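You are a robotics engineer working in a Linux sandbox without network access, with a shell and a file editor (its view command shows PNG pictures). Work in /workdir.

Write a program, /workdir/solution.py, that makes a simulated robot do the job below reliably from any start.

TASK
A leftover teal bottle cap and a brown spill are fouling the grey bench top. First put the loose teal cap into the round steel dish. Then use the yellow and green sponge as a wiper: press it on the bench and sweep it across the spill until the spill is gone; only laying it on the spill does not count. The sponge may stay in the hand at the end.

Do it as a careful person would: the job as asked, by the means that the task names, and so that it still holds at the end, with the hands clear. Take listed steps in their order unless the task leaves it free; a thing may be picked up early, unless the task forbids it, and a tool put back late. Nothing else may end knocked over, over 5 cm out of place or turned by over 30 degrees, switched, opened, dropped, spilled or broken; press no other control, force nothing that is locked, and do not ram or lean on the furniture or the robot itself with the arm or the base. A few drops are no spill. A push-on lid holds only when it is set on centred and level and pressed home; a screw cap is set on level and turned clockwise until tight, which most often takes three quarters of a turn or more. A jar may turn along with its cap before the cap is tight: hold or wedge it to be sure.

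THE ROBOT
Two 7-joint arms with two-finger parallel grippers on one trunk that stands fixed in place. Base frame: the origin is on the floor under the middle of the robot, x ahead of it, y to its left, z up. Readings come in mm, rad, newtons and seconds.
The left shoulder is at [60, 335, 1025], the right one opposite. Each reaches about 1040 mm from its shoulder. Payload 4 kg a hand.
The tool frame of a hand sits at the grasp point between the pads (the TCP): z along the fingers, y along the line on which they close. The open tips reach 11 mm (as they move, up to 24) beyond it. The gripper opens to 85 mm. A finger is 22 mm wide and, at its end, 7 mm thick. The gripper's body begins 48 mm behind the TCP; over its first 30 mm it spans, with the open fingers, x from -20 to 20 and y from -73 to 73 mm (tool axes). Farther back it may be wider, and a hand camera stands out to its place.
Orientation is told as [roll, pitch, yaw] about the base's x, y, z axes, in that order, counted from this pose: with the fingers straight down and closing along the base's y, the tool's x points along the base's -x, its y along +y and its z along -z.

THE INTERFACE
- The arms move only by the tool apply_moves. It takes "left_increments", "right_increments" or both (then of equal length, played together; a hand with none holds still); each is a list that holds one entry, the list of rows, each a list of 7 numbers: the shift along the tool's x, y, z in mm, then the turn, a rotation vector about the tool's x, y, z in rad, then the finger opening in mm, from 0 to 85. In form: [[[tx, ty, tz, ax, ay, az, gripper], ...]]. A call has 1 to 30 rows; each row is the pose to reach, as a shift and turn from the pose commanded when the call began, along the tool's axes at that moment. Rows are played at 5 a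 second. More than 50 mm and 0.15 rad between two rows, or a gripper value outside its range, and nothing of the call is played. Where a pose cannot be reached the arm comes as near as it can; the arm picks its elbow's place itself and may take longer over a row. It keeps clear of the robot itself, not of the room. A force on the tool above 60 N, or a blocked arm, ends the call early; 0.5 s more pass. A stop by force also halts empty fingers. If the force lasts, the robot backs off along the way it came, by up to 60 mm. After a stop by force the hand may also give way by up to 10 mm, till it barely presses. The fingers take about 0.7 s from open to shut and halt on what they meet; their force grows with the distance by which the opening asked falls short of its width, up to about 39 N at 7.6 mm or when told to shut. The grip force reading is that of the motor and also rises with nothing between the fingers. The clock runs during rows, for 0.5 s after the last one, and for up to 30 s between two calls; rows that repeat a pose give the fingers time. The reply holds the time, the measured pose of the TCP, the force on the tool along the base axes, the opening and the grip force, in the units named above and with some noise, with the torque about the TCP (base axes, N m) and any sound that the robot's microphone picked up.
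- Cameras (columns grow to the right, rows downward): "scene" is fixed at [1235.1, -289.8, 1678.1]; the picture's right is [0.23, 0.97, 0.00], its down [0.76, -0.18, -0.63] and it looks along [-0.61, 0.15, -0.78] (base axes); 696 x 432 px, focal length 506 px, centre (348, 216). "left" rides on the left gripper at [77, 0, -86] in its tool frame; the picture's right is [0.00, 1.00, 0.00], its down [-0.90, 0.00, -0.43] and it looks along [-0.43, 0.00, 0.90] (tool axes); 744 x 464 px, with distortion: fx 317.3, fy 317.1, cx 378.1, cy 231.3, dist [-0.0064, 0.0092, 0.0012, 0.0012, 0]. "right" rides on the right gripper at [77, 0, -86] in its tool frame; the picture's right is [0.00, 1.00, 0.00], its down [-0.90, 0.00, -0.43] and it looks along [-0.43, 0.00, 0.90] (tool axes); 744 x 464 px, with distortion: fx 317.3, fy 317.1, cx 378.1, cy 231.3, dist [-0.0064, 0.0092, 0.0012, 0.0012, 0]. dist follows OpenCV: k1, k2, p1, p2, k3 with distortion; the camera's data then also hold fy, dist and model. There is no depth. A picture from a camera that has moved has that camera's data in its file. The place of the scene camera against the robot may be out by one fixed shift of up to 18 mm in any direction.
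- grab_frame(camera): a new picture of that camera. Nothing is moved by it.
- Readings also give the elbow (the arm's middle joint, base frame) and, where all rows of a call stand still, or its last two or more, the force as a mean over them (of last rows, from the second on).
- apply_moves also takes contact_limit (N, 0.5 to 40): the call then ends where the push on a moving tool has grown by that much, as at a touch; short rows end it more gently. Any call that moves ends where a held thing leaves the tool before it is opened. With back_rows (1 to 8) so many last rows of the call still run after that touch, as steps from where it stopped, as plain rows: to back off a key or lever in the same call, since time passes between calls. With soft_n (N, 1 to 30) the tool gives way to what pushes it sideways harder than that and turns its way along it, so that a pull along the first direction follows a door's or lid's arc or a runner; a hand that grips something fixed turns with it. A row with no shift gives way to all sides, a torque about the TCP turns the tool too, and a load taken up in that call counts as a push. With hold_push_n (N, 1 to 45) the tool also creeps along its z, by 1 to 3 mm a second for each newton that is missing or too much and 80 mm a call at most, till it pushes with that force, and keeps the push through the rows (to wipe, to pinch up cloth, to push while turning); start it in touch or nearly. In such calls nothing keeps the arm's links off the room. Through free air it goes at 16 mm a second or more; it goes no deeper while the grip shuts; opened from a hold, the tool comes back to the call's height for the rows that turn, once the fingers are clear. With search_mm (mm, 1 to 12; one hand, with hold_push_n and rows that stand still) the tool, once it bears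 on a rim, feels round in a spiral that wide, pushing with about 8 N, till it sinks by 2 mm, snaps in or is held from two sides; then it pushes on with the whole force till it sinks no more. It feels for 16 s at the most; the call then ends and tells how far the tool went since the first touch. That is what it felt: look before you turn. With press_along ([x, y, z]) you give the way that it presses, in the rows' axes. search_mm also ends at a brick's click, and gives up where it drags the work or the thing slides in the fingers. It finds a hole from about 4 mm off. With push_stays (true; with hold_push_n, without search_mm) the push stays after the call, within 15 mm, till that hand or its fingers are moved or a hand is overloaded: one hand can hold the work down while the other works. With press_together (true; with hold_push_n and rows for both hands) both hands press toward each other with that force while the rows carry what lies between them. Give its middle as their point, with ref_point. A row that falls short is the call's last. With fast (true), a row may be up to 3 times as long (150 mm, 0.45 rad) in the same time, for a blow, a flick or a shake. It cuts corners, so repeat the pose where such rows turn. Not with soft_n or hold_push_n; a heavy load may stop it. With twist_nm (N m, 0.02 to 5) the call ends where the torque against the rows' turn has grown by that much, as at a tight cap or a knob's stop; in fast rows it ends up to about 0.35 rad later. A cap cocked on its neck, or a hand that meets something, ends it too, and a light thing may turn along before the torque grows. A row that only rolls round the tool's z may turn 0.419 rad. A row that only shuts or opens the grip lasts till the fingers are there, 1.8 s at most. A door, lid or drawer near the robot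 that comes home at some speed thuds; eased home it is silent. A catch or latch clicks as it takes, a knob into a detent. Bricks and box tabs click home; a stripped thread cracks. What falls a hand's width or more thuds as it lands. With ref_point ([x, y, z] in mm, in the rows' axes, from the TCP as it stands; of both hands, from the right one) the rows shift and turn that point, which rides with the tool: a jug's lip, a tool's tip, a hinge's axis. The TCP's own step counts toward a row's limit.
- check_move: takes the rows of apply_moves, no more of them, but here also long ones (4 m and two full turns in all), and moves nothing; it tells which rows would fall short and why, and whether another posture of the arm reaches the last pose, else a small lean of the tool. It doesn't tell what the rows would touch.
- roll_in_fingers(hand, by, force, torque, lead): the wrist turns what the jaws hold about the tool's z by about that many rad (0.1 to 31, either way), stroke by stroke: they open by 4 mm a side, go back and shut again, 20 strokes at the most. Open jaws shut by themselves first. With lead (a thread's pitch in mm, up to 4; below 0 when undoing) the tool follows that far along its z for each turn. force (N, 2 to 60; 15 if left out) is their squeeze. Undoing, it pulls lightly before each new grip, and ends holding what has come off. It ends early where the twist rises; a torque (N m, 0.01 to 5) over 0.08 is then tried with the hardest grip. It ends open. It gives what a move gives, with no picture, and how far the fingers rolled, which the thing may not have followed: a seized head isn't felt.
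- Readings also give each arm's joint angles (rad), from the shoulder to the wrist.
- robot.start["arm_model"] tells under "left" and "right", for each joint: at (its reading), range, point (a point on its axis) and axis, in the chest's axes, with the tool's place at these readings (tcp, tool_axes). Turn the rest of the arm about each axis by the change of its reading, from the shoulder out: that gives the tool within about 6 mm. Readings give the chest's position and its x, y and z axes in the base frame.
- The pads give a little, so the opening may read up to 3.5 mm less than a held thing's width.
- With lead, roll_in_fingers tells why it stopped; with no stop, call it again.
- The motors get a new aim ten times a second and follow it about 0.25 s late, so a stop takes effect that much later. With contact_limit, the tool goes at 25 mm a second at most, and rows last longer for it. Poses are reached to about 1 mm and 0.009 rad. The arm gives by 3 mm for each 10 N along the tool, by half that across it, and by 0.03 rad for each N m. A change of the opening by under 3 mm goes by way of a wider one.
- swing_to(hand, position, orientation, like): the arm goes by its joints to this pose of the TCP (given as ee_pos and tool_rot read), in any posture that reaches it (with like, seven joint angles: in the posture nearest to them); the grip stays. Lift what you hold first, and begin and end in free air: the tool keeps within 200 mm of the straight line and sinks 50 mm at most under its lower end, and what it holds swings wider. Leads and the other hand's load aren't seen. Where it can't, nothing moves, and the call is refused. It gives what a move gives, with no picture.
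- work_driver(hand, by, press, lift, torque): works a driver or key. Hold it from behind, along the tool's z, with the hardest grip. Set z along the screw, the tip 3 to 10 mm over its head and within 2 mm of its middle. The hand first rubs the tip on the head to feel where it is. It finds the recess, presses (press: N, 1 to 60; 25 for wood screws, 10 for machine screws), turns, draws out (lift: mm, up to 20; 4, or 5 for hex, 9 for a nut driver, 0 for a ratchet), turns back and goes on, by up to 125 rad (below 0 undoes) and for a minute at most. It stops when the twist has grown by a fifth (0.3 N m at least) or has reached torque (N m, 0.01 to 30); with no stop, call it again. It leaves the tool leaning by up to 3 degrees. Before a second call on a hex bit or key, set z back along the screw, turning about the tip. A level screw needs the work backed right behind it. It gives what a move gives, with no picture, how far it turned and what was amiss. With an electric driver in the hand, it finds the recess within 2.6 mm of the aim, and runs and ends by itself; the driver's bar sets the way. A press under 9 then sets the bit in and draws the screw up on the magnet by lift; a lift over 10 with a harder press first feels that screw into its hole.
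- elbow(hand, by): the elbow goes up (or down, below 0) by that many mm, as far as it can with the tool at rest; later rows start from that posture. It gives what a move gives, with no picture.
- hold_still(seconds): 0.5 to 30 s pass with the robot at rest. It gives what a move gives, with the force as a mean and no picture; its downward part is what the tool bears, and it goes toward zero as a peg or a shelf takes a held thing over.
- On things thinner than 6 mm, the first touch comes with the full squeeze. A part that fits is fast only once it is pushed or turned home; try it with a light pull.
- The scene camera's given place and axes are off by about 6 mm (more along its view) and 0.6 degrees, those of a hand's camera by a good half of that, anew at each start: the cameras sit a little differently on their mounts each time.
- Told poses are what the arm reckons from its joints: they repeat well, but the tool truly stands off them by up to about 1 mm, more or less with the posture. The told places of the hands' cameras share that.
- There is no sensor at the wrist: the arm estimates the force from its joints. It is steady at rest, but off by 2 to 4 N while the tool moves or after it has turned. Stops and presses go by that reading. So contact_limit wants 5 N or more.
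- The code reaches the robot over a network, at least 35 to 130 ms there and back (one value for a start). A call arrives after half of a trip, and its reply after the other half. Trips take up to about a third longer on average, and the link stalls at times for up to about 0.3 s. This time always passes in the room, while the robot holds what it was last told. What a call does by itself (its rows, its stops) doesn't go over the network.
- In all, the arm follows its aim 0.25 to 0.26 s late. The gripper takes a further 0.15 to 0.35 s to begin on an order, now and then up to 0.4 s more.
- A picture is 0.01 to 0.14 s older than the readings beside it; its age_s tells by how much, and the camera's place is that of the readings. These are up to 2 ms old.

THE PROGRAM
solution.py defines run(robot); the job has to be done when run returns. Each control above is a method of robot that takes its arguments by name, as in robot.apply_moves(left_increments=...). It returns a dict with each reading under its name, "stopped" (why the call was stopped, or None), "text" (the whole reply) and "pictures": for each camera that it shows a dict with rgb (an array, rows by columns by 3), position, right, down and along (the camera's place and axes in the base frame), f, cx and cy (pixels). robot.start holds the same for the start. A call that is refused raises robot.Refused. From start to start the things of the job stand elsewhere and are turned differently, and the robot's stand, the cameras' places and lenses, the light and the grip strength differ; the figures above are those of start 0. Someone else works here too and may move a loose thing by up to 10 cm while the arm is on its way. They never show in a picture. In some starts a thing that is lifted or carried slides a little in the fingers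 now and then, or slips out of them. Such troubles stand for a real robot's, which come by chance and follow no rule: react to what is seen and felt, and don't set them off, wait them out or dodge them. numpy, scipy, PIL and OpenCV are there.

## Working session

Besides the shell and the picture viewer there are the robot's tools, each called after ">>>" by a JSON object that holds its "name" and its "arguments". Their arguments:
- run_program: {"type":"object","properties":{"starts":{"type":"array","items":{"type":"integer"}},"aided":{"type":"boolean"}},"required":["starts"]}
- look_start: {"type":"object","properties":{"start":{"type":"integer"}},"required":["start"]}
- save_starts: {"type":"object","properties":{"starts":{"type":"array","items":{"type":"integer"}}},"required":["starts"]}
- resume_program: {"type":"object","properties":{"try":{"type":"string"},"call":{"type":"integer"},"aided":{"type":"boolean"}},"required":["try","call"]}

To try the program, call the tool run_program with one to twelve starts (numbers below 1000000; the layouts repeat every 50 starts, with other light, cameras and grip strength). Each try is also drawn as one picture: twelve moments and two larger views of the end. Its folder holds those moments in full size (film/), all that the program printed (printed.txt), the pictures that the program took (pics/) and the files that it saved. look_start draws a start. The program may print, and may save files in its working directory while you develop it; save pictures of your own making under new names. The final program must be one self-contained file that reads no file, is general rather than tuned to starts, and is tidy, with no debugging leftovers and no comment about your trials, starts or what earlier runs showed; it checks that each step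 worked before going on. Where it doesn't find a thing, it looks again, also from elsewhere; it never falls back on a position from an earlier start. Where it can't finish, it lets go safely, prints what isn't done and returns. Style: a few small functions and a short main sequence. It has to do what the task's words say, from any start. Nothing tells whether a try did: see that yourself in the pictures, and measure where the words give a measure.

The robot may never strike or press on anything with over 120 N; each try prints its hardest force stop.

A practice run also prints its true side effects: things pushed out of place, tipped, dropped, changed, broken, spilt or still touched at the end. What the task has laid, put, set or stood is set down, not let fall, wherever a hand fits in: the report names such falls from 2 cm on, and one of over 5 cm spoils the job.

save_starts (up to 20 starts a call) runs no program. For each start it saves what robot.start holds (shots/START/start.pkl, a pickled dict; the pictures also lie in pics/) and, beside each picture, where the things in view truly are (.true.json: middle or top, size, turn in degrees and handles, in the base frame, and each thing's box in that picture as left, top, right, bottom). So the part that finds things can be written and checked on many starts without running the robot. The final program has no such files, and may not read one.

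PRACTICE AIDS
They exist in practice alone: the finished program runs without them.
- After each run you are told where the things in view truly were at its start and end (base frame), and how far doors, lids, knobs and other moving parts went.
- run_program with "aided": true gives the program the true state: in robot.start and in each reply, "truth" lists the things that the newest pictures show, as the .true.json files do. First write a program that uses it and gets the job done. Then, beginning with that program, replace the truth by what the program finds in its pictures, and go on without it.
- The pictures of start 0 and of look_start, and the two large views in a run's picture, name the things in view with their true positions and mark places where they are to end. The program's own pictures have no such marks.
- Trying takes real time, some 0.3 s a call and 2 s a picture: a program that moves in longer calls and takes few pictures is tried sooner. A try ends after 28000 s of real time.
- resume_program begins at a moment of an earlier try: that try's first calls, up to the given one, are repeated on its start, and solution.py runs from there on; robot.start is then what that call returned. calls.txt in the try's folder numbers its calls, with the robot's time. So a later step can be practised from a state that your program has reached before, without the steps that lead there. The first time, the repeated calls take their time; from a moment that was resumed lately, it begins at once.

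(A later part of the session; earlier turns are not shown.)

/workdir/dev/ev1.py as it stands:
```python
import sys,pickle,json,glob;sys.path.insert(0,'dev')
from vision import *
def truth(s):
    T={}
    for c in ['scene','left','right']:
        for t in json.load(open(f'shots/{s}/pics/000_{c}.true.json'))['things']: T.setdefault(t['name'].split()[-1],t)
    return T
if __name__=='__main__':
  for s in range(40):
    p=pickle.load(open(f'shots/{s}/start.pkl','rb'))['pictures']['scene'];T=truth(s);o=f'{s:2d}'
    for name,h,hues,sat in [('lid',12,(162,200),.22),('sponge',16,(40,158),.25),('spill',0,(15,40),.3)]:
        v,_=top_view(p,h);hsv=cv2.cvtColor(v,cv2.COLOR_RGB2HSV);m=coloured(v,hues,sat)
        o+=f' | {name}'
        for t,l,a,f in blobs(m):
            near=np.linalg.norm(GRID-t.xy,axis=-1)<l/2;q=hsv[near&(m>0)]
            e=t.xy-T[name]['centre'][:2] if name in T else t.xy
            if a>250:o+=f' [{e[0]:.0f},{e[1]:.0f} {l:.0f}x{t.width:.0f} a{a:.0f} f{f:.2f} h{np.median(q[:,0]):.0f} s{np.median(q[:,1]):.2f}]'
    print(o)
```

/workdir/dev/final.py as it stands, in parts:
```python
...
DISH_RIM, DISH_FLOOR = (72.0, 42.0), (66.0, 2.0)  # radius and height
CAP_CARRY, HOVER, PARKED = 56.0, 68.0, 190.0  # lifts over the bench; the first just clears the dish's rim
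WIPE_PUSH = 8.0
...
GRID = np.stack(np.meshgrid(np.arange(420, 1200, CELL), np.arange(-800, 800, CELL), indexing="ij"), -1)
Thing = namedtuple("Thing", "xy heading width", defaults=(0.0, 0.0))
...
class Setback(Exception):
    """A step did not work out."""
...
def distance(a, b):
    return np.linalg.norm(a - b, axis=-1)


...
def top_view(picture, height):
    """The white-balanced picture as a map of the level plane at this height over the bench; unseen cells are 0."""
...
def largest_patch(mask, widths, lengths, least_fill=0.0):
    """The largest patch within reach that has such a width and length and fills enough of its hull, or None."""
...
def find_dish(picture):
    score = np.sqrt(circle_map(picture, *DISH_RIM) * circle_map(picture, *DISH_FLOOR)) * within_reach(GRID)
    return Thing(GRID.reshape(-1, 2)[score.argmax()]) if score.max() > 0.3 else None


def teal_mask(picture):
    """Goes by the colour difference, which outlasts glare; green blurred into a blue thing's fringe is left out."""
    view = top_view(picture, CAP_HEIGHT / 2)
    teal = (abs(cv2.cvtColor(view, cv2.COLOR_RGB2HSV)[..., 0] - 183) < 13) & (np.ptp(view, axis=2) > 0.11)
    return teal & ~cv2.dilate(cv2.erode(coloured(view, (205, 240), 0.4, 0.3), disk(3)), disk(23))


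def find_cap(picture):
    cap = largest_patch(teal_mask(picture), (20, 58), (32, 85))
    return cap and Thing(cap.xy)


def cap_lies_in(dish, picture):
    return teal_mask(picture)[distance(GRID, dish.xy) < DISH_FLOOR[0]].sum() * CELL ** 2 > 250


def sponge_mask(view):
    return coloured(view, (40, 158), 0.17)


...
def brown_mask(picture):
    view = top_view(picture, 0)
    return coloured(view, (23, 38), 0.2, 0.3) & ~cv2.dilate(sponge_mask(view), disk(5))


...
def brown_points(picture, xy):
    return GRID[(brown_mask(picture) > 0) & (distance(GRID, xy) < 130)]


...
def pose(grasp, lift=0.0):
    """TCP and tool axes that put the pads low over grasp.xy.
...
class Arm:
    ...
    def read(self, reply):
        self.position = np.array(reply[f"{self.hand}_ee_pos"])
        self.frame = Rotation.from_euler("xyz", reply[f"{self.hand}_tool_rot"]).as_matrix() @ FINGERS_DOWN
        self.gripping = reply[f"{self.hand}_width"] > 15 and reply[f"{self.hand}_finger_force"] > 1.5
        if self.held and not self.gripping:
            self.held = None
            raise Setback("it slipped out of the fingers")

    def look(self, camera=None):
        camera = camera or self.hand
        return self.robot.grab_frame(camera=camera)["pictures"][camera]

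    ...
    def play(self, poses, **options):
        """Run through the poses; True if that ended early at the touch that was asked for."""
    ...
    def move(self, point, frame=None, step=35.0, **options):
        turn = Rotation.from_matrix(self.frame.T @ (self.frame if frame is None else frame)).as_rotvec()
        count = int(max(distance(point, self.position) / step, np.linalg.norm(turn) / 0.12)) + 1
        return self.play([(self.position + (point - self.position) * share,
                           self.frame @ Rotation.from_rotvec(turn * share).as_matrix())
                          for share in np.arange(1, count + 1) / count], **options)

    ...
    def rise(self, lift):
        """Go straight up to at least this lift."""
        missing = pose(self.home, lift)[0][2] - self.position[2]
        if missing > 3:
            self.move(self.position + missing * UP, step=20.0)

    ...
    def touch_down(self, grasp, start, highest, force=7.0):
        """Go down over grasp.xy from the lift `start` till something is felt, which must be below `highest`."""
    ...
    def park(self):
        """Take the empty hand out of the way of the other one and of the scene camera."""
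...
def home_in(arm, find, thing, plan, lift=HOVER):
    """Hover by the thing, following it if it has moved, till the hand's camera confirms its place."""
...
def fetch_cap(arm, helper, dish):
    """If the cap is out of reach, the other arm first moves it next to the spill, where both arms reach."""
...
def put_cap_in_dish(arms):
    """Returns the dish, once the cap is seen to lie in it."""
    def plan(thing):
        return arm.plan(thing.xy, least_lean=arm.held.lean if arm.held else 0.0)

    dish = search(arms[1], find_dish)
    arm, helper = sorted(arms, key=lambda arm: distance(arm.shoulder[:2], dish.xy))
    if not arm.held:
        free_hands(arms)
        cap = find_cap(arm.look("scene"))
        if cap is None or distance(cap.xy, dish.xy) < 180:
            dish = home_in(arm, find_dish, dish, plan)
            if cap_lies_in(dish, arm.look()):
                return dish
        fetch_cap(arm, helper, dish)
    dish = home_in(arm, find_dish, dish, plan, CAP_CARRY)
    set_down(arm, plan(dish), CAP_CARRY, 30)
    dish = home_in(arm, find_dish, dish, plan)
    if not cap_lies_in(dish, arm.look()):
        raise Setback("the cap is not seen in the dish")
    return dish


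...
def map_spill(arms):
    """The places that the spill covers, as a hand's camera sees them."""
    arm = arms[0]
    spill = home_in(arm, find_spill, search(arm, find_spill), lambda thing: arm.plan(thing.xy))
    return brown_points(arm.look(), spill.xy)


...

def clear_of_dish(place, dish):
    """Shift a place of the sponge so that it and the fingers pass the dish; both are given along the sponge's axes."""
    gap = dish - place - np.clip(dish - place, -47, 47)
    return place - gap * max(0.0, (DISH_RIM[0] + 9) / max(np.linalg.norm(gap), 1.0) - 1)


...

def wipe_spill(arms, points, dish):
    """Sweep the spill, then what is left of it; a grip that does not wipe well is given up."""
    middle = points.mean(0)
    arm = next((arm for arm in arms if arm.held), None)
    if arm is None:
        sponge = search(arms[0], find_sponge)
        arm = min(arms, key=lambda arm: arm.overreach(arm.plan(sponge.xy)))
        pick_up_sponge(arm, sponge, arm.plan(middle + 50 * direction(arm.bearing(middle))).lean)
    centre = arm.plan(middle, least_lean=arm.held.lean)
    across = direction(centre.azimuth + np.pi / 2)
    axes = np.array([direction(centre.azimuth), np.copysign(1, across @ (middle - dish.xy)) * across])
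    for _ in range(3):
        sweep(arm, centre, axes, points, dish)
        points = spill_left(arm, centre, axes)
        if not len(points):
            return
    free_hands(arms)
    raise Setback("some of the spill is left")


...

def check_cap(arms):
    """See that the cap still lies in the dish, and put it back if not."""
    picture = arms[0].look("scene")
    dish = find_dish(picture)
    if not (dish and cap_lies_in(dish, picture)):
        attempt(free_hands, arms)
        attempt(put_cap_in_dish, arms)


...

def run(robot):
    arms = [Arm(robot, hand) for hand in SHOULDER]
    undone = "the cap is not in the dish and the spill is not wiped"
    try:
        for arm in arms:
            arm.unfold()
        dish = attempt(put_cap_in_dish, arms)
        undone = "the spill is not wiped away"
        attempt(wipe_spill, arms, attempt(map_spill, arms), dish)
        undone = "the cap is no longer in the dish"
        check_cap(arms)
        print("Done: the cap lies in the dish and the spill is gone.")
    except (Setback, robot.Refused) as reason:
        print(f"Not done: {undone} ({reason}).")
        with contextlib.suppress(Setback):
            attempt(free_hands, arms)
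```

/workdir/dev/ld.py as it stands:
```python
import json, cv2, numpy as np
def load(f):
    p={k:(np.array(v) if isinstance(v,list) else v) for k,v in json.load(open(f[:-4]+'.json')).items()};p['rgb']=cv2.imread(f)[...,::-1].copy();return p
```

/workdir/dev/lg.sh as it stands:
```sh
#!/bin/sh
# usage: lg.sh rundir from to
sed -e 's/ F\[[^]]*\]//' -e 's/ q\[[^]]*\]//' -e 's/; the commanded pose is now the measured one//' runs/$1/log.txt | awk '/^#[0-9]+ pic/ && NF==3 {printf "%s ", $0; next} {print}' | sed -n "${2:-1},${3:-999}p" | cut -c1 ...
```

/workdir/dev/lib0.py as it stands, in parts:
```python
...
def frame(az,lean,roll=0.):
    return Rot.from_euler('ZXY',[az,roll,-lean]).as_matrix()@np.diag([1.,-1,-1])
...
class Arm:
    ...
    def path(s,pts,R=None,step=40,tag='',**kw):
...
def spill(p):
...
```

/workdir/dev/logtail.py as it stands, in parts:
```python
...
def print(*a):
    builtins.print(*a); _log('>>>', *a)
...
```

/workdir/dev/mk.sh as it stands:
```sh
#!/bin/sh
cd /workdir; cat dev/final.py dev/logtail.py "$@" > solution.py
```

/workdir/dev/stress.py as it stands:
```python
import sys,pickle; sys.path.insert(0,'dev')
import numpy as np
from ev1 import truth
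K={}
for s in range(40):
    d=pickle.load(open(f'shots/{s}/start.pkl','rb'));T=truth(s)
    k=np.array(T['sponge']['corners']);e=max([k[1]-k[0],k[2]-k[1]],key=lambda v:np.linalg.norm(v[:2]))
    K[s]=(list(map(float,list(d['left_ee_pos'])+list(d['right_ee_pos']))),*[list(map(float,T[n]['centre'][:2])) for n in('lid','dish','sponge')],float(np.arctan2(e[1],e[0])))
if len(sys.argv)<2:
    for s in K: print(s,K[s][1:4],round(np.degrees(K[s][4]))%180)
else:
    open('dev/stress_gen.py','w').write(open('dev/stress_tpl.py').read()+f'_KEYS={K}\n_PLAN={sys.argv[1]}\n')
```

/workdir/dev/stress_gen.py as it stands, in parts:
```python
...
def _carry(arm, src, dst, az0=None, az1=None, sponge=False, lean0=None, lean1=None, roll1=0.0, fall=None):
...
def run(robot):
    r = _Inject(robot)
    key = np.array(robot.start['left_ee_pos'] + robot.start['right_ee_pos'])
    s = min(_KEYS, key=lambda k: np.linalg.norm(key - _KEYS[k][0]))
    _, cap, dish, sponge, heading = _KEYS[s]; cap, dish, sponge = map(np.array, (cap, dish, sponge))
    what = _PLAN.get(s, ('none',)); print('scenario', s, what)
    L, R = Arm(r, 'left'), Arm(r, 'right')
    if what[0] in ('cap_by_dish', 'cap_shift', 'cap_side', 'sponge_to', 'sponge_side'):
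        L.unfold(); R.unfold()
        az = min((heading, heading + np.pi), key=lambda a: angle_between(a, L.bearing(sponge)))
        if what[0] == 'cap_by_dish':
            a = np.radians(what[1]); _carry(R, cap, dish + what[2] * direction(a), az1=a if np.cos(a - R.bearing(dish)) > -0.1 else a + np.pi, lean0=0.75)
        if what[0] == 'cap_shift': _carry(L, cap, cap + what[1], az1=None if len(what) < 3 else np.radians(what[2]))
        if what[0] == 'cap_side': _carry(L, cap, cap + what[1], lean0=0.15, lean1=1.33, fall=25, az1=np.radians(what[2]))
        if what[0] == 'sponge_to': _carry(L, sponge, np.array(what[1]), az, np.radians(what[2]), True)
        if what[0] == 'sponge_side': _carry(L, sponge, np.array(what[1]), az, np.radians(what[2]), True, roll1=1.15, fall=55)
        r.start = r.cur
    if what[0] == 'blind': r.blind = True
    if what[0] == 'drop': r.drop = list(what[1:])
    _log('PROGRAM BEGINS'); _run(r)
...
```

```bash
cd /workdir && python - <<'E'
import glob,re,numpy as np
for f in sorted(glob.glob('runs/00[679]_*/log.txt')):
    t=open(f).read();o=''
    for n in('lid','spong','steel'):
        P=[np.array(eval(x)) for x in re.findall(r'TRUE %s (\[[^]]*\])'%n,t)]
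        k=next((i for i,p in enumerate(P) if p[2]>P[0][2]+5),len(P))
        d=max(np.linalg.norm(p-P[0]) for p in P[:k])
        if d>12:o+=f' {n} moved {d:.0f}'
    if o:print(f,o)
E
python - <<'E'
s=open('/workdir/dev/stress_tpl.py').read()
s=s.replace("""        if what[0] == 'cap_side': _carry(L, cap, cap + what[1], lean0=0.15, lean1=1.33, fall=25, az1=np.radians(what[2]))
""","""        if what[0] == 'cap_side':
            mid = np.array([cap[0] - 150, what[1]]); _carry(L, cap, mid)
            _carry(L, mid, cap + [-70, 20], lean0=-0.3, lean1=1.2, fall=9, az1=np.radians(what[2]))
""")
open('/workdir/dev/stress_tpl.py','w').write(s)
E
python dev/stress.py "{24:('cap_side',380,-20),23:('cap_side',400,25),3:('cap_side',420,-55),36:('sponge_to',[870,370],70),38:('sponge_to',[860,245],-10),14:('sponge_to',[700,70],-75)}" && sh dev/mk.sh dev/stress_gen.py && python -c "import solution"
```

```text
runs/006_start15/log.txt  steel moved 78
runs/009_start76/log.txt  steel moved 82
```

>>> {"name": "run_program", "arguments": {"starts": [24,23,3,36,38,14], "aided": true}}

```text
start 24: the program ran to its end; ended at 172 s after 98 calls; force stops 0; side effects: none; picture: runs/012_start24/film.png
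truly, at the start (base frame, mm): lid middle [760.0, 150.0, 872.0], turned -90.0 degrees; steel parts dish middle [690.0, -251.0, 881.0], turned -99.0 degrees; sponge middle [677.0, 250.0, 876.0]
truly, at the end (base frame, mm): lid middle [689.0, -249.0, 886.0], turned -173.0 degrees; steel parts dish middle [690.0, -251.0, 881.0], turned -99.0 degrees; sponge middle [641.0, 180.0, 935.0]; antistatic brush middle [900.0, 230.0, 889.0], turned -10.0 degrees; left bench drawer middle [662.0, 320.0, 693.0], slid to 0.0 (shut 0.0, open 220.0); route card middle [900.0, 85.0, 860.0], turned -87.0 degrees; middle bench drawer middle [662.0, -60.0, 693.0], slid to 0.0 (shut 0.0, open 220.0); bench scale tare button middle [854.0, -155.0, 879.0], slid to -0.0 (shut 0.0, open 2.0); bench scale middle [940.0, -100.0, 869.0], turned -90.0 degrees
truly, parts that move: left bench drawer slides from 0 (shut) to 220 (open) mm: 0 at the start, 0 to 0 on the way, 0 at the end; middle bench drawer slides from 0 (shut) to 220 (open) mm: 0 at the start, 0 to 0 on the way, 0 at the end; bench scale tare button slides from 0 (shut) to 2 (open) mm: -0 at the start, -0 to -0 on the way, -0 at the end; tester power switch turns from 0 (shut) to 90 (open) degrees: 0 at the start, 0 to 0 on the way, 0 at the end; green test button slides from 0 (shut) to 4 (open) mm: -0 at the start, -0 to -0 on the way, -0 at the end; sprung test probes slides from 0 (shut) to 5 (open) mm: -0 at the start, -0 to -0 on the way, -0 at the end; tester lid turns from 0 (shut) to 100 (open) degrees: 0 at the start, 0 to 0 on the way, 0 at the end
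scenario 24 ('cap_side', 380, -20)
Setback in put_cap_in_dish: it slipped out of the fingers
Done: the cap lies in the dish and the spill is gone.

start 23: the program ran to its end; ended at 150 s after 82 calls; force stops 0; side effects: none; picture: runs/012_start23/film.png
truly, at the start (base frame, mm): lid middle [760.0, 150.0, 872.0], turned -90.0 degrees; steel parts dish middle [695.0, -347.0, 881.0], turned -122.0 degrees; sponge middle [762.0, 276.0, 876.0]
truly, at the end (base frame, mm): lid middle [694.0, -347.0, 886.0], turned -159.0 degrees; steel parts dish middle [695.0, -347.0, 881.0], turned -122.0 degrees; sponge middle [643.0, 182.0, 934.0]; antistatic brush middle [900.0, 230.0, 889.0], turned -10.0 degrees; left bench drawer middle [662.0, 320.0, 693.0], slid to 0.0 (shut 0.0, open 220.0); route card middle [900.0, 85.0, 860.0], turned -87.0 degrees; middle bench drawer middle [662.0, -60.0, 693.0], slid to 0.0 (shut 0.0, open 220.0); bench scale tare button middle [854.0, -155.0, 879.0], slid to -0.0 (shut 0.0, open 2.0); bench scale middle [940.0, -100.0, 869.0], turned -90.0 degrees
truly, parts that move: left bench drawer slides from 0 (shut) to 220 (open) mm: 0 at the start, 0 to 0 on the way, 0 at the end; middle bench drawer slides from 0 (shut) to 220 (open) mm: 0 at the start, 0 to 0 on the way, 0 at the end; bench scale tare button slides from 0 (shut) to 2 (open) mm: -0 at the start, -0 to -0 on the way, -0 at the end; green test button slides from 0 (shut) to 4 (open) mm: -0 at the start, -0 to -0 on the way, -0 at the end; tester power switch turns from 0 (shut) to 90 (open) degrees: 0 at the start, 0 to 0 on the way, 0 at the end; sprung test probes slides from 0 (shut) to 5 (open) mm: -0 at the start, -0 to -0 on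 the way, -0 at the end; tester lid turns from 0 (shut) to 100 (open) degrees: 0 at the start, 0 to 0 on the way, 0 at the end
scenario 23 ('cap_side', 400, 25)
Done: the cap lies in the dish and the spill is gone.

start 3: the program ran to its end; ended at 192 s after 97 calls; force stops 0; side effects: none; picture: runs/012_start3/film.png
truly, at the start (base frame, mm): lid middle [760.0, 150.0, 872.0], turned -90.0 degrees; steel parts dish middle [704.0, -156.0, 881.0], turned -85.0 degrees; sponge middle [638.0, 285.0, 876.0]
truly, at the end (base frame, mm): lid middle [697.0, -165.0, 894.0], turned -121.0 degrees; steel parts dish middle [704.0, -156.0, 881.0], turned -85.0 degrees; sponge middle [642.0, 181.0, 936.0]; antistatic brush middle [900.0, 230.0, 889.0], turned -10.0 degrees; left bench drawer middle [662.0, 320.0, 693.0], slid to 0.0 (shut 0.0, open 220.0); route card middle [900.0, 85.0, 860.0], turned -87.0 degrees; middle bench drawer middle [662.0, -60.0, 693.0], slid to 0.0 (shut 0.0, open 220.0); bench scale tare button middle [854.0, -155.0, 879.0], slid to -0.0 (shut 0.0, open 2.0); bench scale middle [940.0, -100.0, 869.0], turned -90.0 degrees; cross screwdriver middle [870.0, 520.0, 875.0], turned -80.0 degrees; bolt middle [960.0, 475.0, 869.0], turned -90.0 degrees
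truly, parts that move: left bench drawer slides from 0 (shut) to 220 (open) mm: 0 at the start, 0 to 0 on the way, 0 at the end; middle bench drawer slides from 0 (shut) to 220 (open) mm: 0 at the start, 0 to 0 on the way, 0 at the end; bench scale tare button slides from 0 (shut) to 2 (open) mm: -0 at the start, -0 to -0 on the way, -0 at the end; tester power switch turns from 0 (shut) to 90 (open) degrees: 0 at the start, 0 to 0 on the way, 0 at the end; green test button slides from 0 (shut) to 4 (open) mm: -0 at the start, -0 to -0 on the way, -0 at the end; sprung test probes slides from 0 (shut) to 5 (open) mm: -0 at the start, -0 to -0 on the way, -0 at the end; tester lid turns from 0 (shut) to 100 (open) degrees: 0 at the start, 0 to 0 on the way, 0 at the end
scenario 3 ('cap_side', 420, -55)
Setback in put_cap_in_dish: something is in the way of the hand
Setback in put_cap_in_dish: something is in the way of the hand
Done: the cap lies in the dish and the spill is gone.

start 36: the program crashed; ended at 29 s after 9 calls; force stops 0; side effects: sponge was laid on the spill, not wiped over it; picture: runs/012_start36/film.png
truly, at the start (base frame, mm): lid middle [810.0, 100.0, 872.0], turned -90.0 degrees; steel parts dish middle [703.0, -429.0, 881.0], turned -69.0 degrees; sponge middle [744.0, 373.0, 876.0]
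truly, at the end (base frame, mm): lid middle [810.0, 100.0, 872.0], turned -90.0 degrees; steel parts dish middle [703.0, -429.0, 881.0], turned -69.0 degrees; sponge middle [819.0, 373.0, 929.0]; cross screwdriver middle [920.0, 470.0, 875.0], turned -80.0 degrees; bolt middle [1010.0, 425.0, 869.0], turned -90.0 degrees; antistatic brush middle [950.0, 180.0, 889.0], turned -10.0 degrees; bolt middle [1045.0, 413.0, 869.0], turned -78.0 degrees; bolt middle [1080.0, 401.0, 869.0], turned -66.0 degrees; module housing middle [760.0, 340.0, 678.0], turned -90.0 degrees; left bench drawer middle [712.0, 270.0, 693.0], slid to 0.0 (shut 0.0, open 220.0); housing lid middle [760.0, 200.0, 695.0], turned -87.0 degrees; pen pot middle [1101.0, 520.0, 909.0], turned -90.0 degrees; module housing middle [760.0, 200.0, 678.0], turned -87.0 degrees; route card middle [950.0, 35.0, 860.0], turned -87.0 degrees; rubber stamp middle [1150.0, 140.0, 899.0], turned -90.0 degrees; bench cleaner bottle middle [1228.0, 231.0, 984.0], turned 66.0 degrees
truly, parts that move: left bench drawer slides from 0 (shut) to 220 (open) mm: 0 at the start, 0 to 0 on the way, 0 at the end
scenario 36 ('sponge_to', [870, 370], 70)
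Traceback (most recent call last):
  File "solution.py", line 592, in run
    if what[0] == 'sponge_to': _carry(L, sponge, np.array(what[1]), az, np.radians(what[2]), True)
                               ~~~~~~^^^^^^^^^^^^^^^^^^^^^^^^^^^^^^^^^^^^^^^^^^^^^^^^^^^^^^^^^^^^^
  File "solution.py", line 573, in _carry
    set_down(arm, g, HOVER, HOVER)
    ~~~~~~~~^^^^^^^^^^^^^^^^^^^^^^
  File "solution.py", line 321, in set_down
    arm.touch_down(grasp, lift, highest)
    ~~~~~~~~~~~~~~^^^^^^^^^^^^^^^^^^^^^^
  File "solution.py", line 251, in touch_down
    raise Setback("the place is out of reach")
<run_path>.Setback: the place is out of reach

start 38: the program ran to its end; ended at 118 s after 64 calls; force stops 0; side effects: none; picture: runs/012_start38/film.png
truly, at the start (base frame, mm): lid middle [810.0, 100.0, 872.0], turned -90.0 degrees; steel parts dish middle [663.0, -293.0, 881.0], turned -3.0 degrees; sponge middle [794.0, 207.0, 876.0]
truly, at the end (base frame, mm): lid middle [662.0, -288.0, 886.0], turned -116.0 degrees; steel parts dish middle [663.0, -293.0, 881.0], turned -3.0 degrees; sponge middle [695.0, 132.0, 933.0]; antistatic brush middle [950.0, 180.0, 889.0], turned -10.0 degrees; left bench drawer middle [712.0, 270.0, 693.0], slid to 0.0 (shut 0.0, open 220.0); route card middle [950.0, 35.0, 860.0], turned -87.0 degrees; middle bench drawer middle [712.0, -110.0, 693.0], slid to 0.0 (shut 0.0, open 220.0); bench scale tare button middle [904.0, -205.0, 879.0], slid to -0.0 (shut 0.0, open 2.0); bench scale middle [990.0, -150.0, 869.0], turned -90.0 degrees
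truly, parts that move: left bench drawer slides from 0 (shut) to 220 (open) mm: 0 at the start, 0 to 0 on the way, 0 at the end; middle bench drawer slides from 0 (shut) to 220 (open) mm: 0 at the start, 0 to 0 on the way, 0 at the end; bench scale tare button slides from 0 (shut) to 2 (open) mm: -0 at the start, -0 to -0 on the way, -0 at the end; tester power switch turns from 0 (shut) to 90 (open) degrees: 0 at the start, 0 to 0 on the way, 0 at the end; green test button slides from 0 (shut) to 4 (open) mm: -0 at the start, -0 to -0 on the way, -0 at the end; sprung test probes slides from 0 (shut) to 5 (open) mm: -0 at the start, -0 to -0 on the way, -0 at the end
scenario 38 ('sponge_to', [860, 245], -10)
Done: the cap lies in the dish and the spill is gone.

start 14: the program ran to its end; ended at 124 s after 62 calls; force stops 0; side effects: none; picture: runs/012_start14/film.png
truly, at the start (base frame, mm): lid middle [810.0, 100.0, 872.0], turned -90.0 degrees; steel parts dish middle [761.0, -447.0, 881.0], turned -173.0 degrees; sponge middle [685.0, 167.0, 876.0]
truly, at the end (base frame, mm): lid middle [762.0, -447.0, 886.0], turned -130.0 degrees; steel parts dish middle [761.0, -447.0, 881.0], turned -173.0 degrees; sponge middle [698.0, 134.0, 935.0]; antistatic brush middle [950.0, 180.0, 889.0], turned -10.0 degrees; route card middle [950.0, 35.0, 860.0], turned -87.0 degrees; left bench drawer middle [712.0, 270.0, 693.0], slid to 0.0 (shut 0.0, open 220.0); middle bench drawer middle [712.0, -110.0, 693.0], slid to 0.0 (shut 0.0, open 220.0); bench scale tare button middle [904.0, -205.0, 879.0], slid to -0.0 (shut 0.0, open 2.0); bench scale middle [990.0, -150.0, 869.0], turned -90.0 degrees
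truly, parts that move: left bench drawer slides from 0 (shut) to 220 (open) mm: 0 at the start, 0 to 0 on the way, 0 at the end; middle bench drawer slides from 0 (shut) to 220 (open) mm: 0 at the start, 0 to 0 on the way, 0 at the end; bench scale tare button slides from 0 (shut) to 2 (open) mm: -0 at the start, -0 to -0 on the way, -0 at the end
scenario 14 ('sponge_to', [700, 70], -75)
Done: the cap lies in the dish and the spill is gone.
```

```bash
cd /workdir && for s in 24 23; do echo == $s; sh dev/lg.sh 012_start$s | sed -n '/PROGRAM BEGINS/,/find_spill/p' | grep -E "TRUE|>>>|find_cap|TOUCH" | cut -c1-170; done; echo == 3; sh dev/lg.sh 012_start3 | sed -n '/PROGRAM BEGINS/,/find_spill/p' | cut -c1-150
```

```text
== 24
#30 pic scene     find_cap ([612.6, 193.7], 0, 0)
#31 pic scene     find_cap ([612.5, 193.7], 0, 0)
#33 pic right     find_cap ([630.5, 199.7], 0, 0)
#35 pic right     find_cap ([627.9, 200.0], 0, 0)
#37 t77.8 r [622.8, 195.2, 879.6] az43 tilt30 w64.4 f0.4 ['cont'] TOUCH
#39 t80.4 r [622.2, 194.7, 887.1] az43 tilt30 w39.1 f20.9  TRUE lid [627.0, 200.0, 872.0] 180
#40 t82.3 r [622.1, 195.2, 945.8] az43 tilt30 w39.1 f21.0  TRUE lid [627.0, 201.0, 931.0] 180
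#41 t85.1 r [621.7, -143.3, 945.8] az16 tilt30 w0.0 f15.8  STOP stopped in row 12 (right hand): the held thing left the tool TRUE lid [628.0, 10.0, 872.0] 180
>>> Setback in put_cap_in_dish: it slipped out of the fingers
#46 pic scene     find_cap ([610.9, -2.1], 0, 0)
#47 pic scene     find_cap ([610.9, -2.1], 0, 0)
#49 pic right     find_cap ([627.7, 11.6], 0, 0)
#51 pic right     find_cap ([627.6, 10.7], 0, 0)
#53 t101.0 r [622.3, 7.1, 879.8] az31 tilt30 w64.4 f0.7 ['cont'] TOUCH
#55 t103.9 r [621.9, 6.8, 887.4] az31 tilt30 w38.4 f21.1  TRUE lid [627.0, 11.0, 872.0] 180
#56 t105.0 r [621.8, 6.6, 943.8] az31 tilt30 w38.4 f20.9  TRUE lid [627.0, 11.0, 929.0] 180
#57 t108.1 r [622.3, -283.2, 945.9] az5 tilt30 w38.4 f21.1  TRUE lid [629.0, -282.0, 931.0] 180
#59 t110.7 r [644.3, -256.7, 943.4] az8 tilt30 w38.4 f20.3  TRUE lid [651.0, -255.0, 928.0] 180
#61 t112.5 r [682.6, -250.3, 943.9] az8 tilt30 w38.4 f20.3  TRUE lid [689.0, -249.0, 929.0] 180
#62 t115.5 r [682.8, -250.5, 901.4] az8 tilt30 w38.4 f21.0 ['cont'] TOUCH TRUE lid [689.0, -249.0, 886.0] 180
== 23
#30 pic scene     find_cap ([610.3, 137.0], 0, 0)
#31 pic scene     find_cap ([610.2, 137.0], 0, 0)
#33 pic right     find_cap ([631.8, 152.7], 0, 0)
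#35 pic right     find_cap ([630.8, 152.3], 0, 0)
#37 t80.1 r [625.1, 147.9, 880.9] az41 tilt30 w64.4 f0.2 ['cont'] TOUCH
#40 t84.2 r [625.3, 147.1, 943.7] az41 tilt30 w39.2 f22.1  TRUE lid [628.0, 150.0, 927.0] 180
#41 t87.8 r [620.2, -375.2, 944.0] az-4 tilt30 w39.2 f21.5  TRUE lid [624.0, -375.0, 928.0] 180
#42 pic right TRUE lid [624.0, -376.0, 928.0] 180
#43 t89.8 r [651.9, -344.7, 943.1] az-1 tilt30 w39.2 f21.7  TRUE lid [656.0, -345.0, 927.0] 180
#45 t91.7 r [689.9, -347.8, 945.4] az-1 tilt30 w39.2 f21.6  TRUE lid [694.0, -348.0, 929.0] 180
#46 t94.7 r [690.3, -346.6, 902.1] az-1 tilt30 w39.2 f22.1 ['cont'] TOUCH TRUE lid [694.0, -347.0, 886.0] 180
== 3
PROGRAM BEGINS
#27 t71.9 l [462.7, 335.7, 1078.7] az0 tilt30 w84.8 f0.1 
#28 t72.9 r [462.2, -335.2, 1078.1] az0 tilt30 w85.1 f0.0 
#29 pic scene     find_dish ([714.0, -167.0], 0, 0)
#30 pic scene     find_cap ([667.7, 240.3], 0, 0)
#31 pic scene     find_cap ([667.7, 240.3], 0, 0)
#32 t78.6 r [633.4, 208.2, 957.5] az44 tilt30 w85.1 f0.1 
#33 pic right     find_cap ([670.6, 241.9], 0, 0)
#34 t80.2 r [665.3, 236.7, 919.5] az43 tilt30 w64.3 f0.0 
#35 t82.4 r [666.5, 237.2, 900.5] az43 tilt31 w64.3 f0.9 ['cont'] TOUCH TRUE lid [672.0, 239.0, 880.0] 90
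>>> Setback in put_cap_in_dish: something is in the way of the hand
#36 t83.6 r [665.0, 237.5, 952.9] az43 tilt30 w64.3 f0.0 
#37 t85.2 r [665.0, 237.8, 953.1] az43 tilt30 w85.1 f0.0 
#38 t89.5 r [462.4, -335.3, 1079.1] az0 tilt30 w85.1 f0.0 
#39 pic scene     find_dish ([703.5, -162.5], 0, 0)
#40 pic scene     find_cap ([668.1, 239.9], 0, 0)
#41 pic scene     find_cap ([667.8, 240.1], 0, 0)
#42 t95.2 r [628.3, 206.6, 955.8] az13 tilt31 w85.1 f0.0 
#43 pic right     find_cap ([673.9, 243.1], 0, 0)
#44 t97.1 r [665.4, 240.9, 920.0] az13 tilt32 w64.0 f0.0 
#45 t99.6 r [667.8, 242.0, 895.1] az13 tilt33 w65.3 f0.6 ['cont'] TOUCH TRUE lid [675.0, 237.0, 880.0] 90 TRUE spong [639.0, 284.0, 877.0] 
>>> Setback in put_cap_in_dish: something is in the way of the hand
#46 t101.0 r [666.0, 241.2, 952.0] az13 tilt32 w64.3 f0.0  TRUE spong [638.0, 285.0, 876.0] 
#47 t102.7 r [666.2, 241.2, 951.9] az13 tilt32 w85.1 f0.0 
#48 t107.0 r [464.6, -335.0, 1079.8] az0 tilt30 w85.1 f0.0 
#49 pic scene     find_dish ([703.5, -162.5], 0, 0)
#50 pic scene     find_cap ([671.2, 237.4], 0, 0)
#51 pic scene     find_cap ([671.1, 237.6], 0, 0)
#52 t113.8 r [637.7, 196.5, 953.4] az73 tilt31 w85.1 f0.2 
#53 pic right     find_cap ([674.6, 237.6], 0, 0)
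#54 t115.5 r [672.2, 229.9, 921.0] az73 tilt31 w64.3 f0.0 
#55 t118.4 r [674.2, 227.6, 883.2] az73 tilt32 w67.5 f1.1 ['cont'] TOUCH TRUE lid [682.0, 229.0, 880.0] 90 TRUE spong [648.0, 276.0, 888.0] 
#56 t119.2 r [672.8, 228.6, 890.0] az73 tilt31 w66.9 f0.6  TRUE lid [680.0, 232.0, 880.0] 90 TRUE spong [644.0, 279.0, 885.0] 
#57 t121.1 r [674.7, 227.2, 894.1] az73 tilt31 w44.5 f20.6  TRUE lid [677.0, 236.0, 880.0] 90 TRUE spong [646.0, 281.0, 885.0] 
#58 t123.0 r [671.8, 230.9, 939.0] az73 tilt31 w44.5 f21.1  TRUE lid [674.0, 239.0, 925.0] 90 TRUE spong [642.0, 281.0, 876.0] 
#59 t124.6 r [672.3, 230.7, 943.7] az73 tilt31 w44.5 f21.3  TRUE lid [675.0, 239.0, 929.0] 90
#60 t127.8 r [657.6, -175.3, 944.1] az15 tilt31 w44.5 f20.4  TRUE lid [666.0, -172.0, 929.0] 90
#61 pic right     find_dish ([703.5, -153.5], 0, 0)
#62 t130.5 r [696.3, -154.7, 944.6] az15 tilt31 w44.5 f20.8  TRUE lid [705.0, -152.0, 930.0] 90
#63 t133.0 r [696.1, -156.1, 908.5] az16 tilt31 w44.5 f20.6 ['cont'] TOUCH TRUE lid [704.0, -153.0, 894.0] 90
#64 t134.8 r [696.1, -156.1, 908.5] az16 tilt31 w62.4 f0.1  TRUE lid [698.0, -165.0, 894.0] 90
#65 t136.0 r [696.1, -155.7, 955.5] az16 tilt31 w62.4 f0.0  TRUE lid [697.0, -165.0, 894.0] 90
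#66 t137.2 r [658.2, -167.1, 956.7] az16 tilt30 w62.4 f0.0 
#67 pic right     find_dish ([703.5, -153.5], 0, 0)
#68 pic right #69 t140.9 r [658.3, -166.9, 956.4] az16 tilt30 w85.1 f0.1 
#70 t144.1 r [462.3, -333.2, 1078.6] az-0 tilt30 w85.1 f0.1 
#71 pic scene     find_spill ([705.6, 41.3], 0, 0)
```

```bash
cd /workdir && cp dev/final.py dev/final_v2.py && python - <<'E'
s=open('dev/final.py').read()
def rep(a,b):
    global s
    assert s.count(a)==1,(s.count(a),a)
    s=s.replace(a,b)
def between(a,b,new):
    global s
    i=s.index(a); j=s.index(b,i) if b else len(s)
    s=s[:i]+new+s[j:]
rep('''        cap = find_cap(arm.look("scene"))
        if cap is None or distance(cap.xy, dish.xy) < 180:
            dish = home_in(arm, find_dish, dish, plan)
            if cap_lies_in(dish, arm.look()):
                return dish
        fetch_cap(arm, helper, dish)
''','''        cap = find_cap(arm.look("scene"))
        apart = cap and distance(cap.xy, dish.xy) > 180
        if not apart:
            dish = home_in(arm, find_dish, dish, plan)
            if cap_lies_in(dish, arm.look()):
                return dish
        fetch_cap(arm, helper, dish)
        if apart and distance(arm.held.xy, cap.xy) < 60:
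            dish = Thing(dish.xy + arm.held.xy - cap.xy)  # the scene camera misplaces both alike
''')
rep('''    return brown_points(arm.look(), spill.xy)
''','''    points = brown_points(arm.look(), spill.xy)
    if not len(points):
        raise Setback("the spill is not seen clearly")
    return points
''')
between('def clear_of_dish','def wipe_spill','''def clear_of_dish(place, dish, margin):
    """Shift a place of the sponge so that it and the fingers pass the dish; both are given along the sponge's axes."""
    gap = dish - place - np.clip(dish - place, -30, 30)
    return place - gap * max(0.0, (DISH_RIM[0] + margin) / max(np.linalg.norm(gap), 1.0) - 1)


def sweep(arm, centre, axes, points, dish, margin):
    """Press the sponge down beside the points and sweep it sideways over them and back, in overlapping lanes."""
    def over(*place):
        return centre._replace(xy=clear_of_dish(np.array(place), axes @ dish.xy, margin) @ axes)

    (near, end), (far, begin) = (points @ axes.T).min(0), (points @ axes.T).max(0)
    inset = min(20.0, (far - near) / 2)
    lanes = np.linspace(near + inset, far - inset, 2 + int((far - near - 2 * inset) / 38))
    stroke = np.arange(begin + 45, end - 28, -12.0)
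    arm.move(*pose(over(lanes[0], stroke[0]), HOVER))
    arm.touch_down(over(lanes[0], stroke[0]), 40, 28)
    for lane in lanes:
        lift = arm.position[2] - pose(centre)[0][2]
        arm.play([pose(over(lane, side), lift) for side in [*stroke, *stroke[-2::-1]]],
                 hold_push_n=WIPE_PUSH, press_along=(-arm.frame[2]).tolist())
    arm.rise(HOVER)


''')
rep('''    for _ in range(3):
        sweep(arm, centre, axes, points, dish)
''','''    for margin in (28, 14, 0):
        sweep(arm, centre, axes, points, dish, margin)
''')
between('def check_cap','def run(robot)','''def get_clear(arms):
    for arm in arms:
        if arm.held:
            arm.rise(CAP_CARRY)
        else:
            arm.park()


def attempt(step, arms, *args):
    """Do a step; after a setback, get clear of the bench and begin it anew."""
    for _ in range(12):
        try:
            get_clear(arms)
            return step(arms, *args)
        except (Setback, arms[0].robot.Refused) as reason:
            print(f"Setback in {step.__name__}: {reason}")
    raise Setback(f"{step.__name__} kept failing")


def check_cap(arms):
    """See that the cap still lies in the dish: with the scene camera, or else with a free hand that puts it back."""
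    picture = arms[0].look("scene")
    dish = find_dish(picture)
    if not (dish and cap_lies_in(dish, picture)):
        for step in (free_hands, put_cap_in_dish, get_clear):
            attempt(step, arms)


''')
open('dev/final.py','w').write(s)
E
awk 'length>120' dev/final.py; sh dev/mk.sh; python -c "import solution"
cat > dev/evsecond.py <<'E'
import sys,glob,pickle,re; sys.path.insert(0,'dev')
from final import *
from ld import load
from multiprocessing import Pool
def st(f):
    p=load(f); o=''
    for name,m,args in (('spill',brown_mask(p),((25,200),(40,200))),('sponge',sponge_mask(top_view(p,16)),((20,135),(55,180),0.6)),('cap',teal_mask(p),((15,65),(25,95)))):
        a=largest_patch(m,*args)
        if a:
            m[distance(GRID,a.xy)<95]=0; b=largest_patch(m,*args)
            if b: o+=f' {name}: first {np.round(a.xy)} w{a.width:.0f} second {np.round(b.xy)} w{b.width:.0f}'
        elif '000_' in f: o+=f' {name}: NONE'
    return f[5:]+o if o else None
fs=sorted(glob.glob('shots/*/pics/000_scene.png')+glob.glob('runs/009*/pics/000_scene.png'))
with Pool() as P:
    for r in P.map(st,fs):
        if r: print(r)
E
python dev/evsecond.py
```

```text
009_start63/pics/000_scene.png sponge: first [670. 295.] w90 second [ 931. -760.] w38
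009_start81/pics/000_scene.png spill: first [787.  23.] w63 second [951. 579.] w30
```

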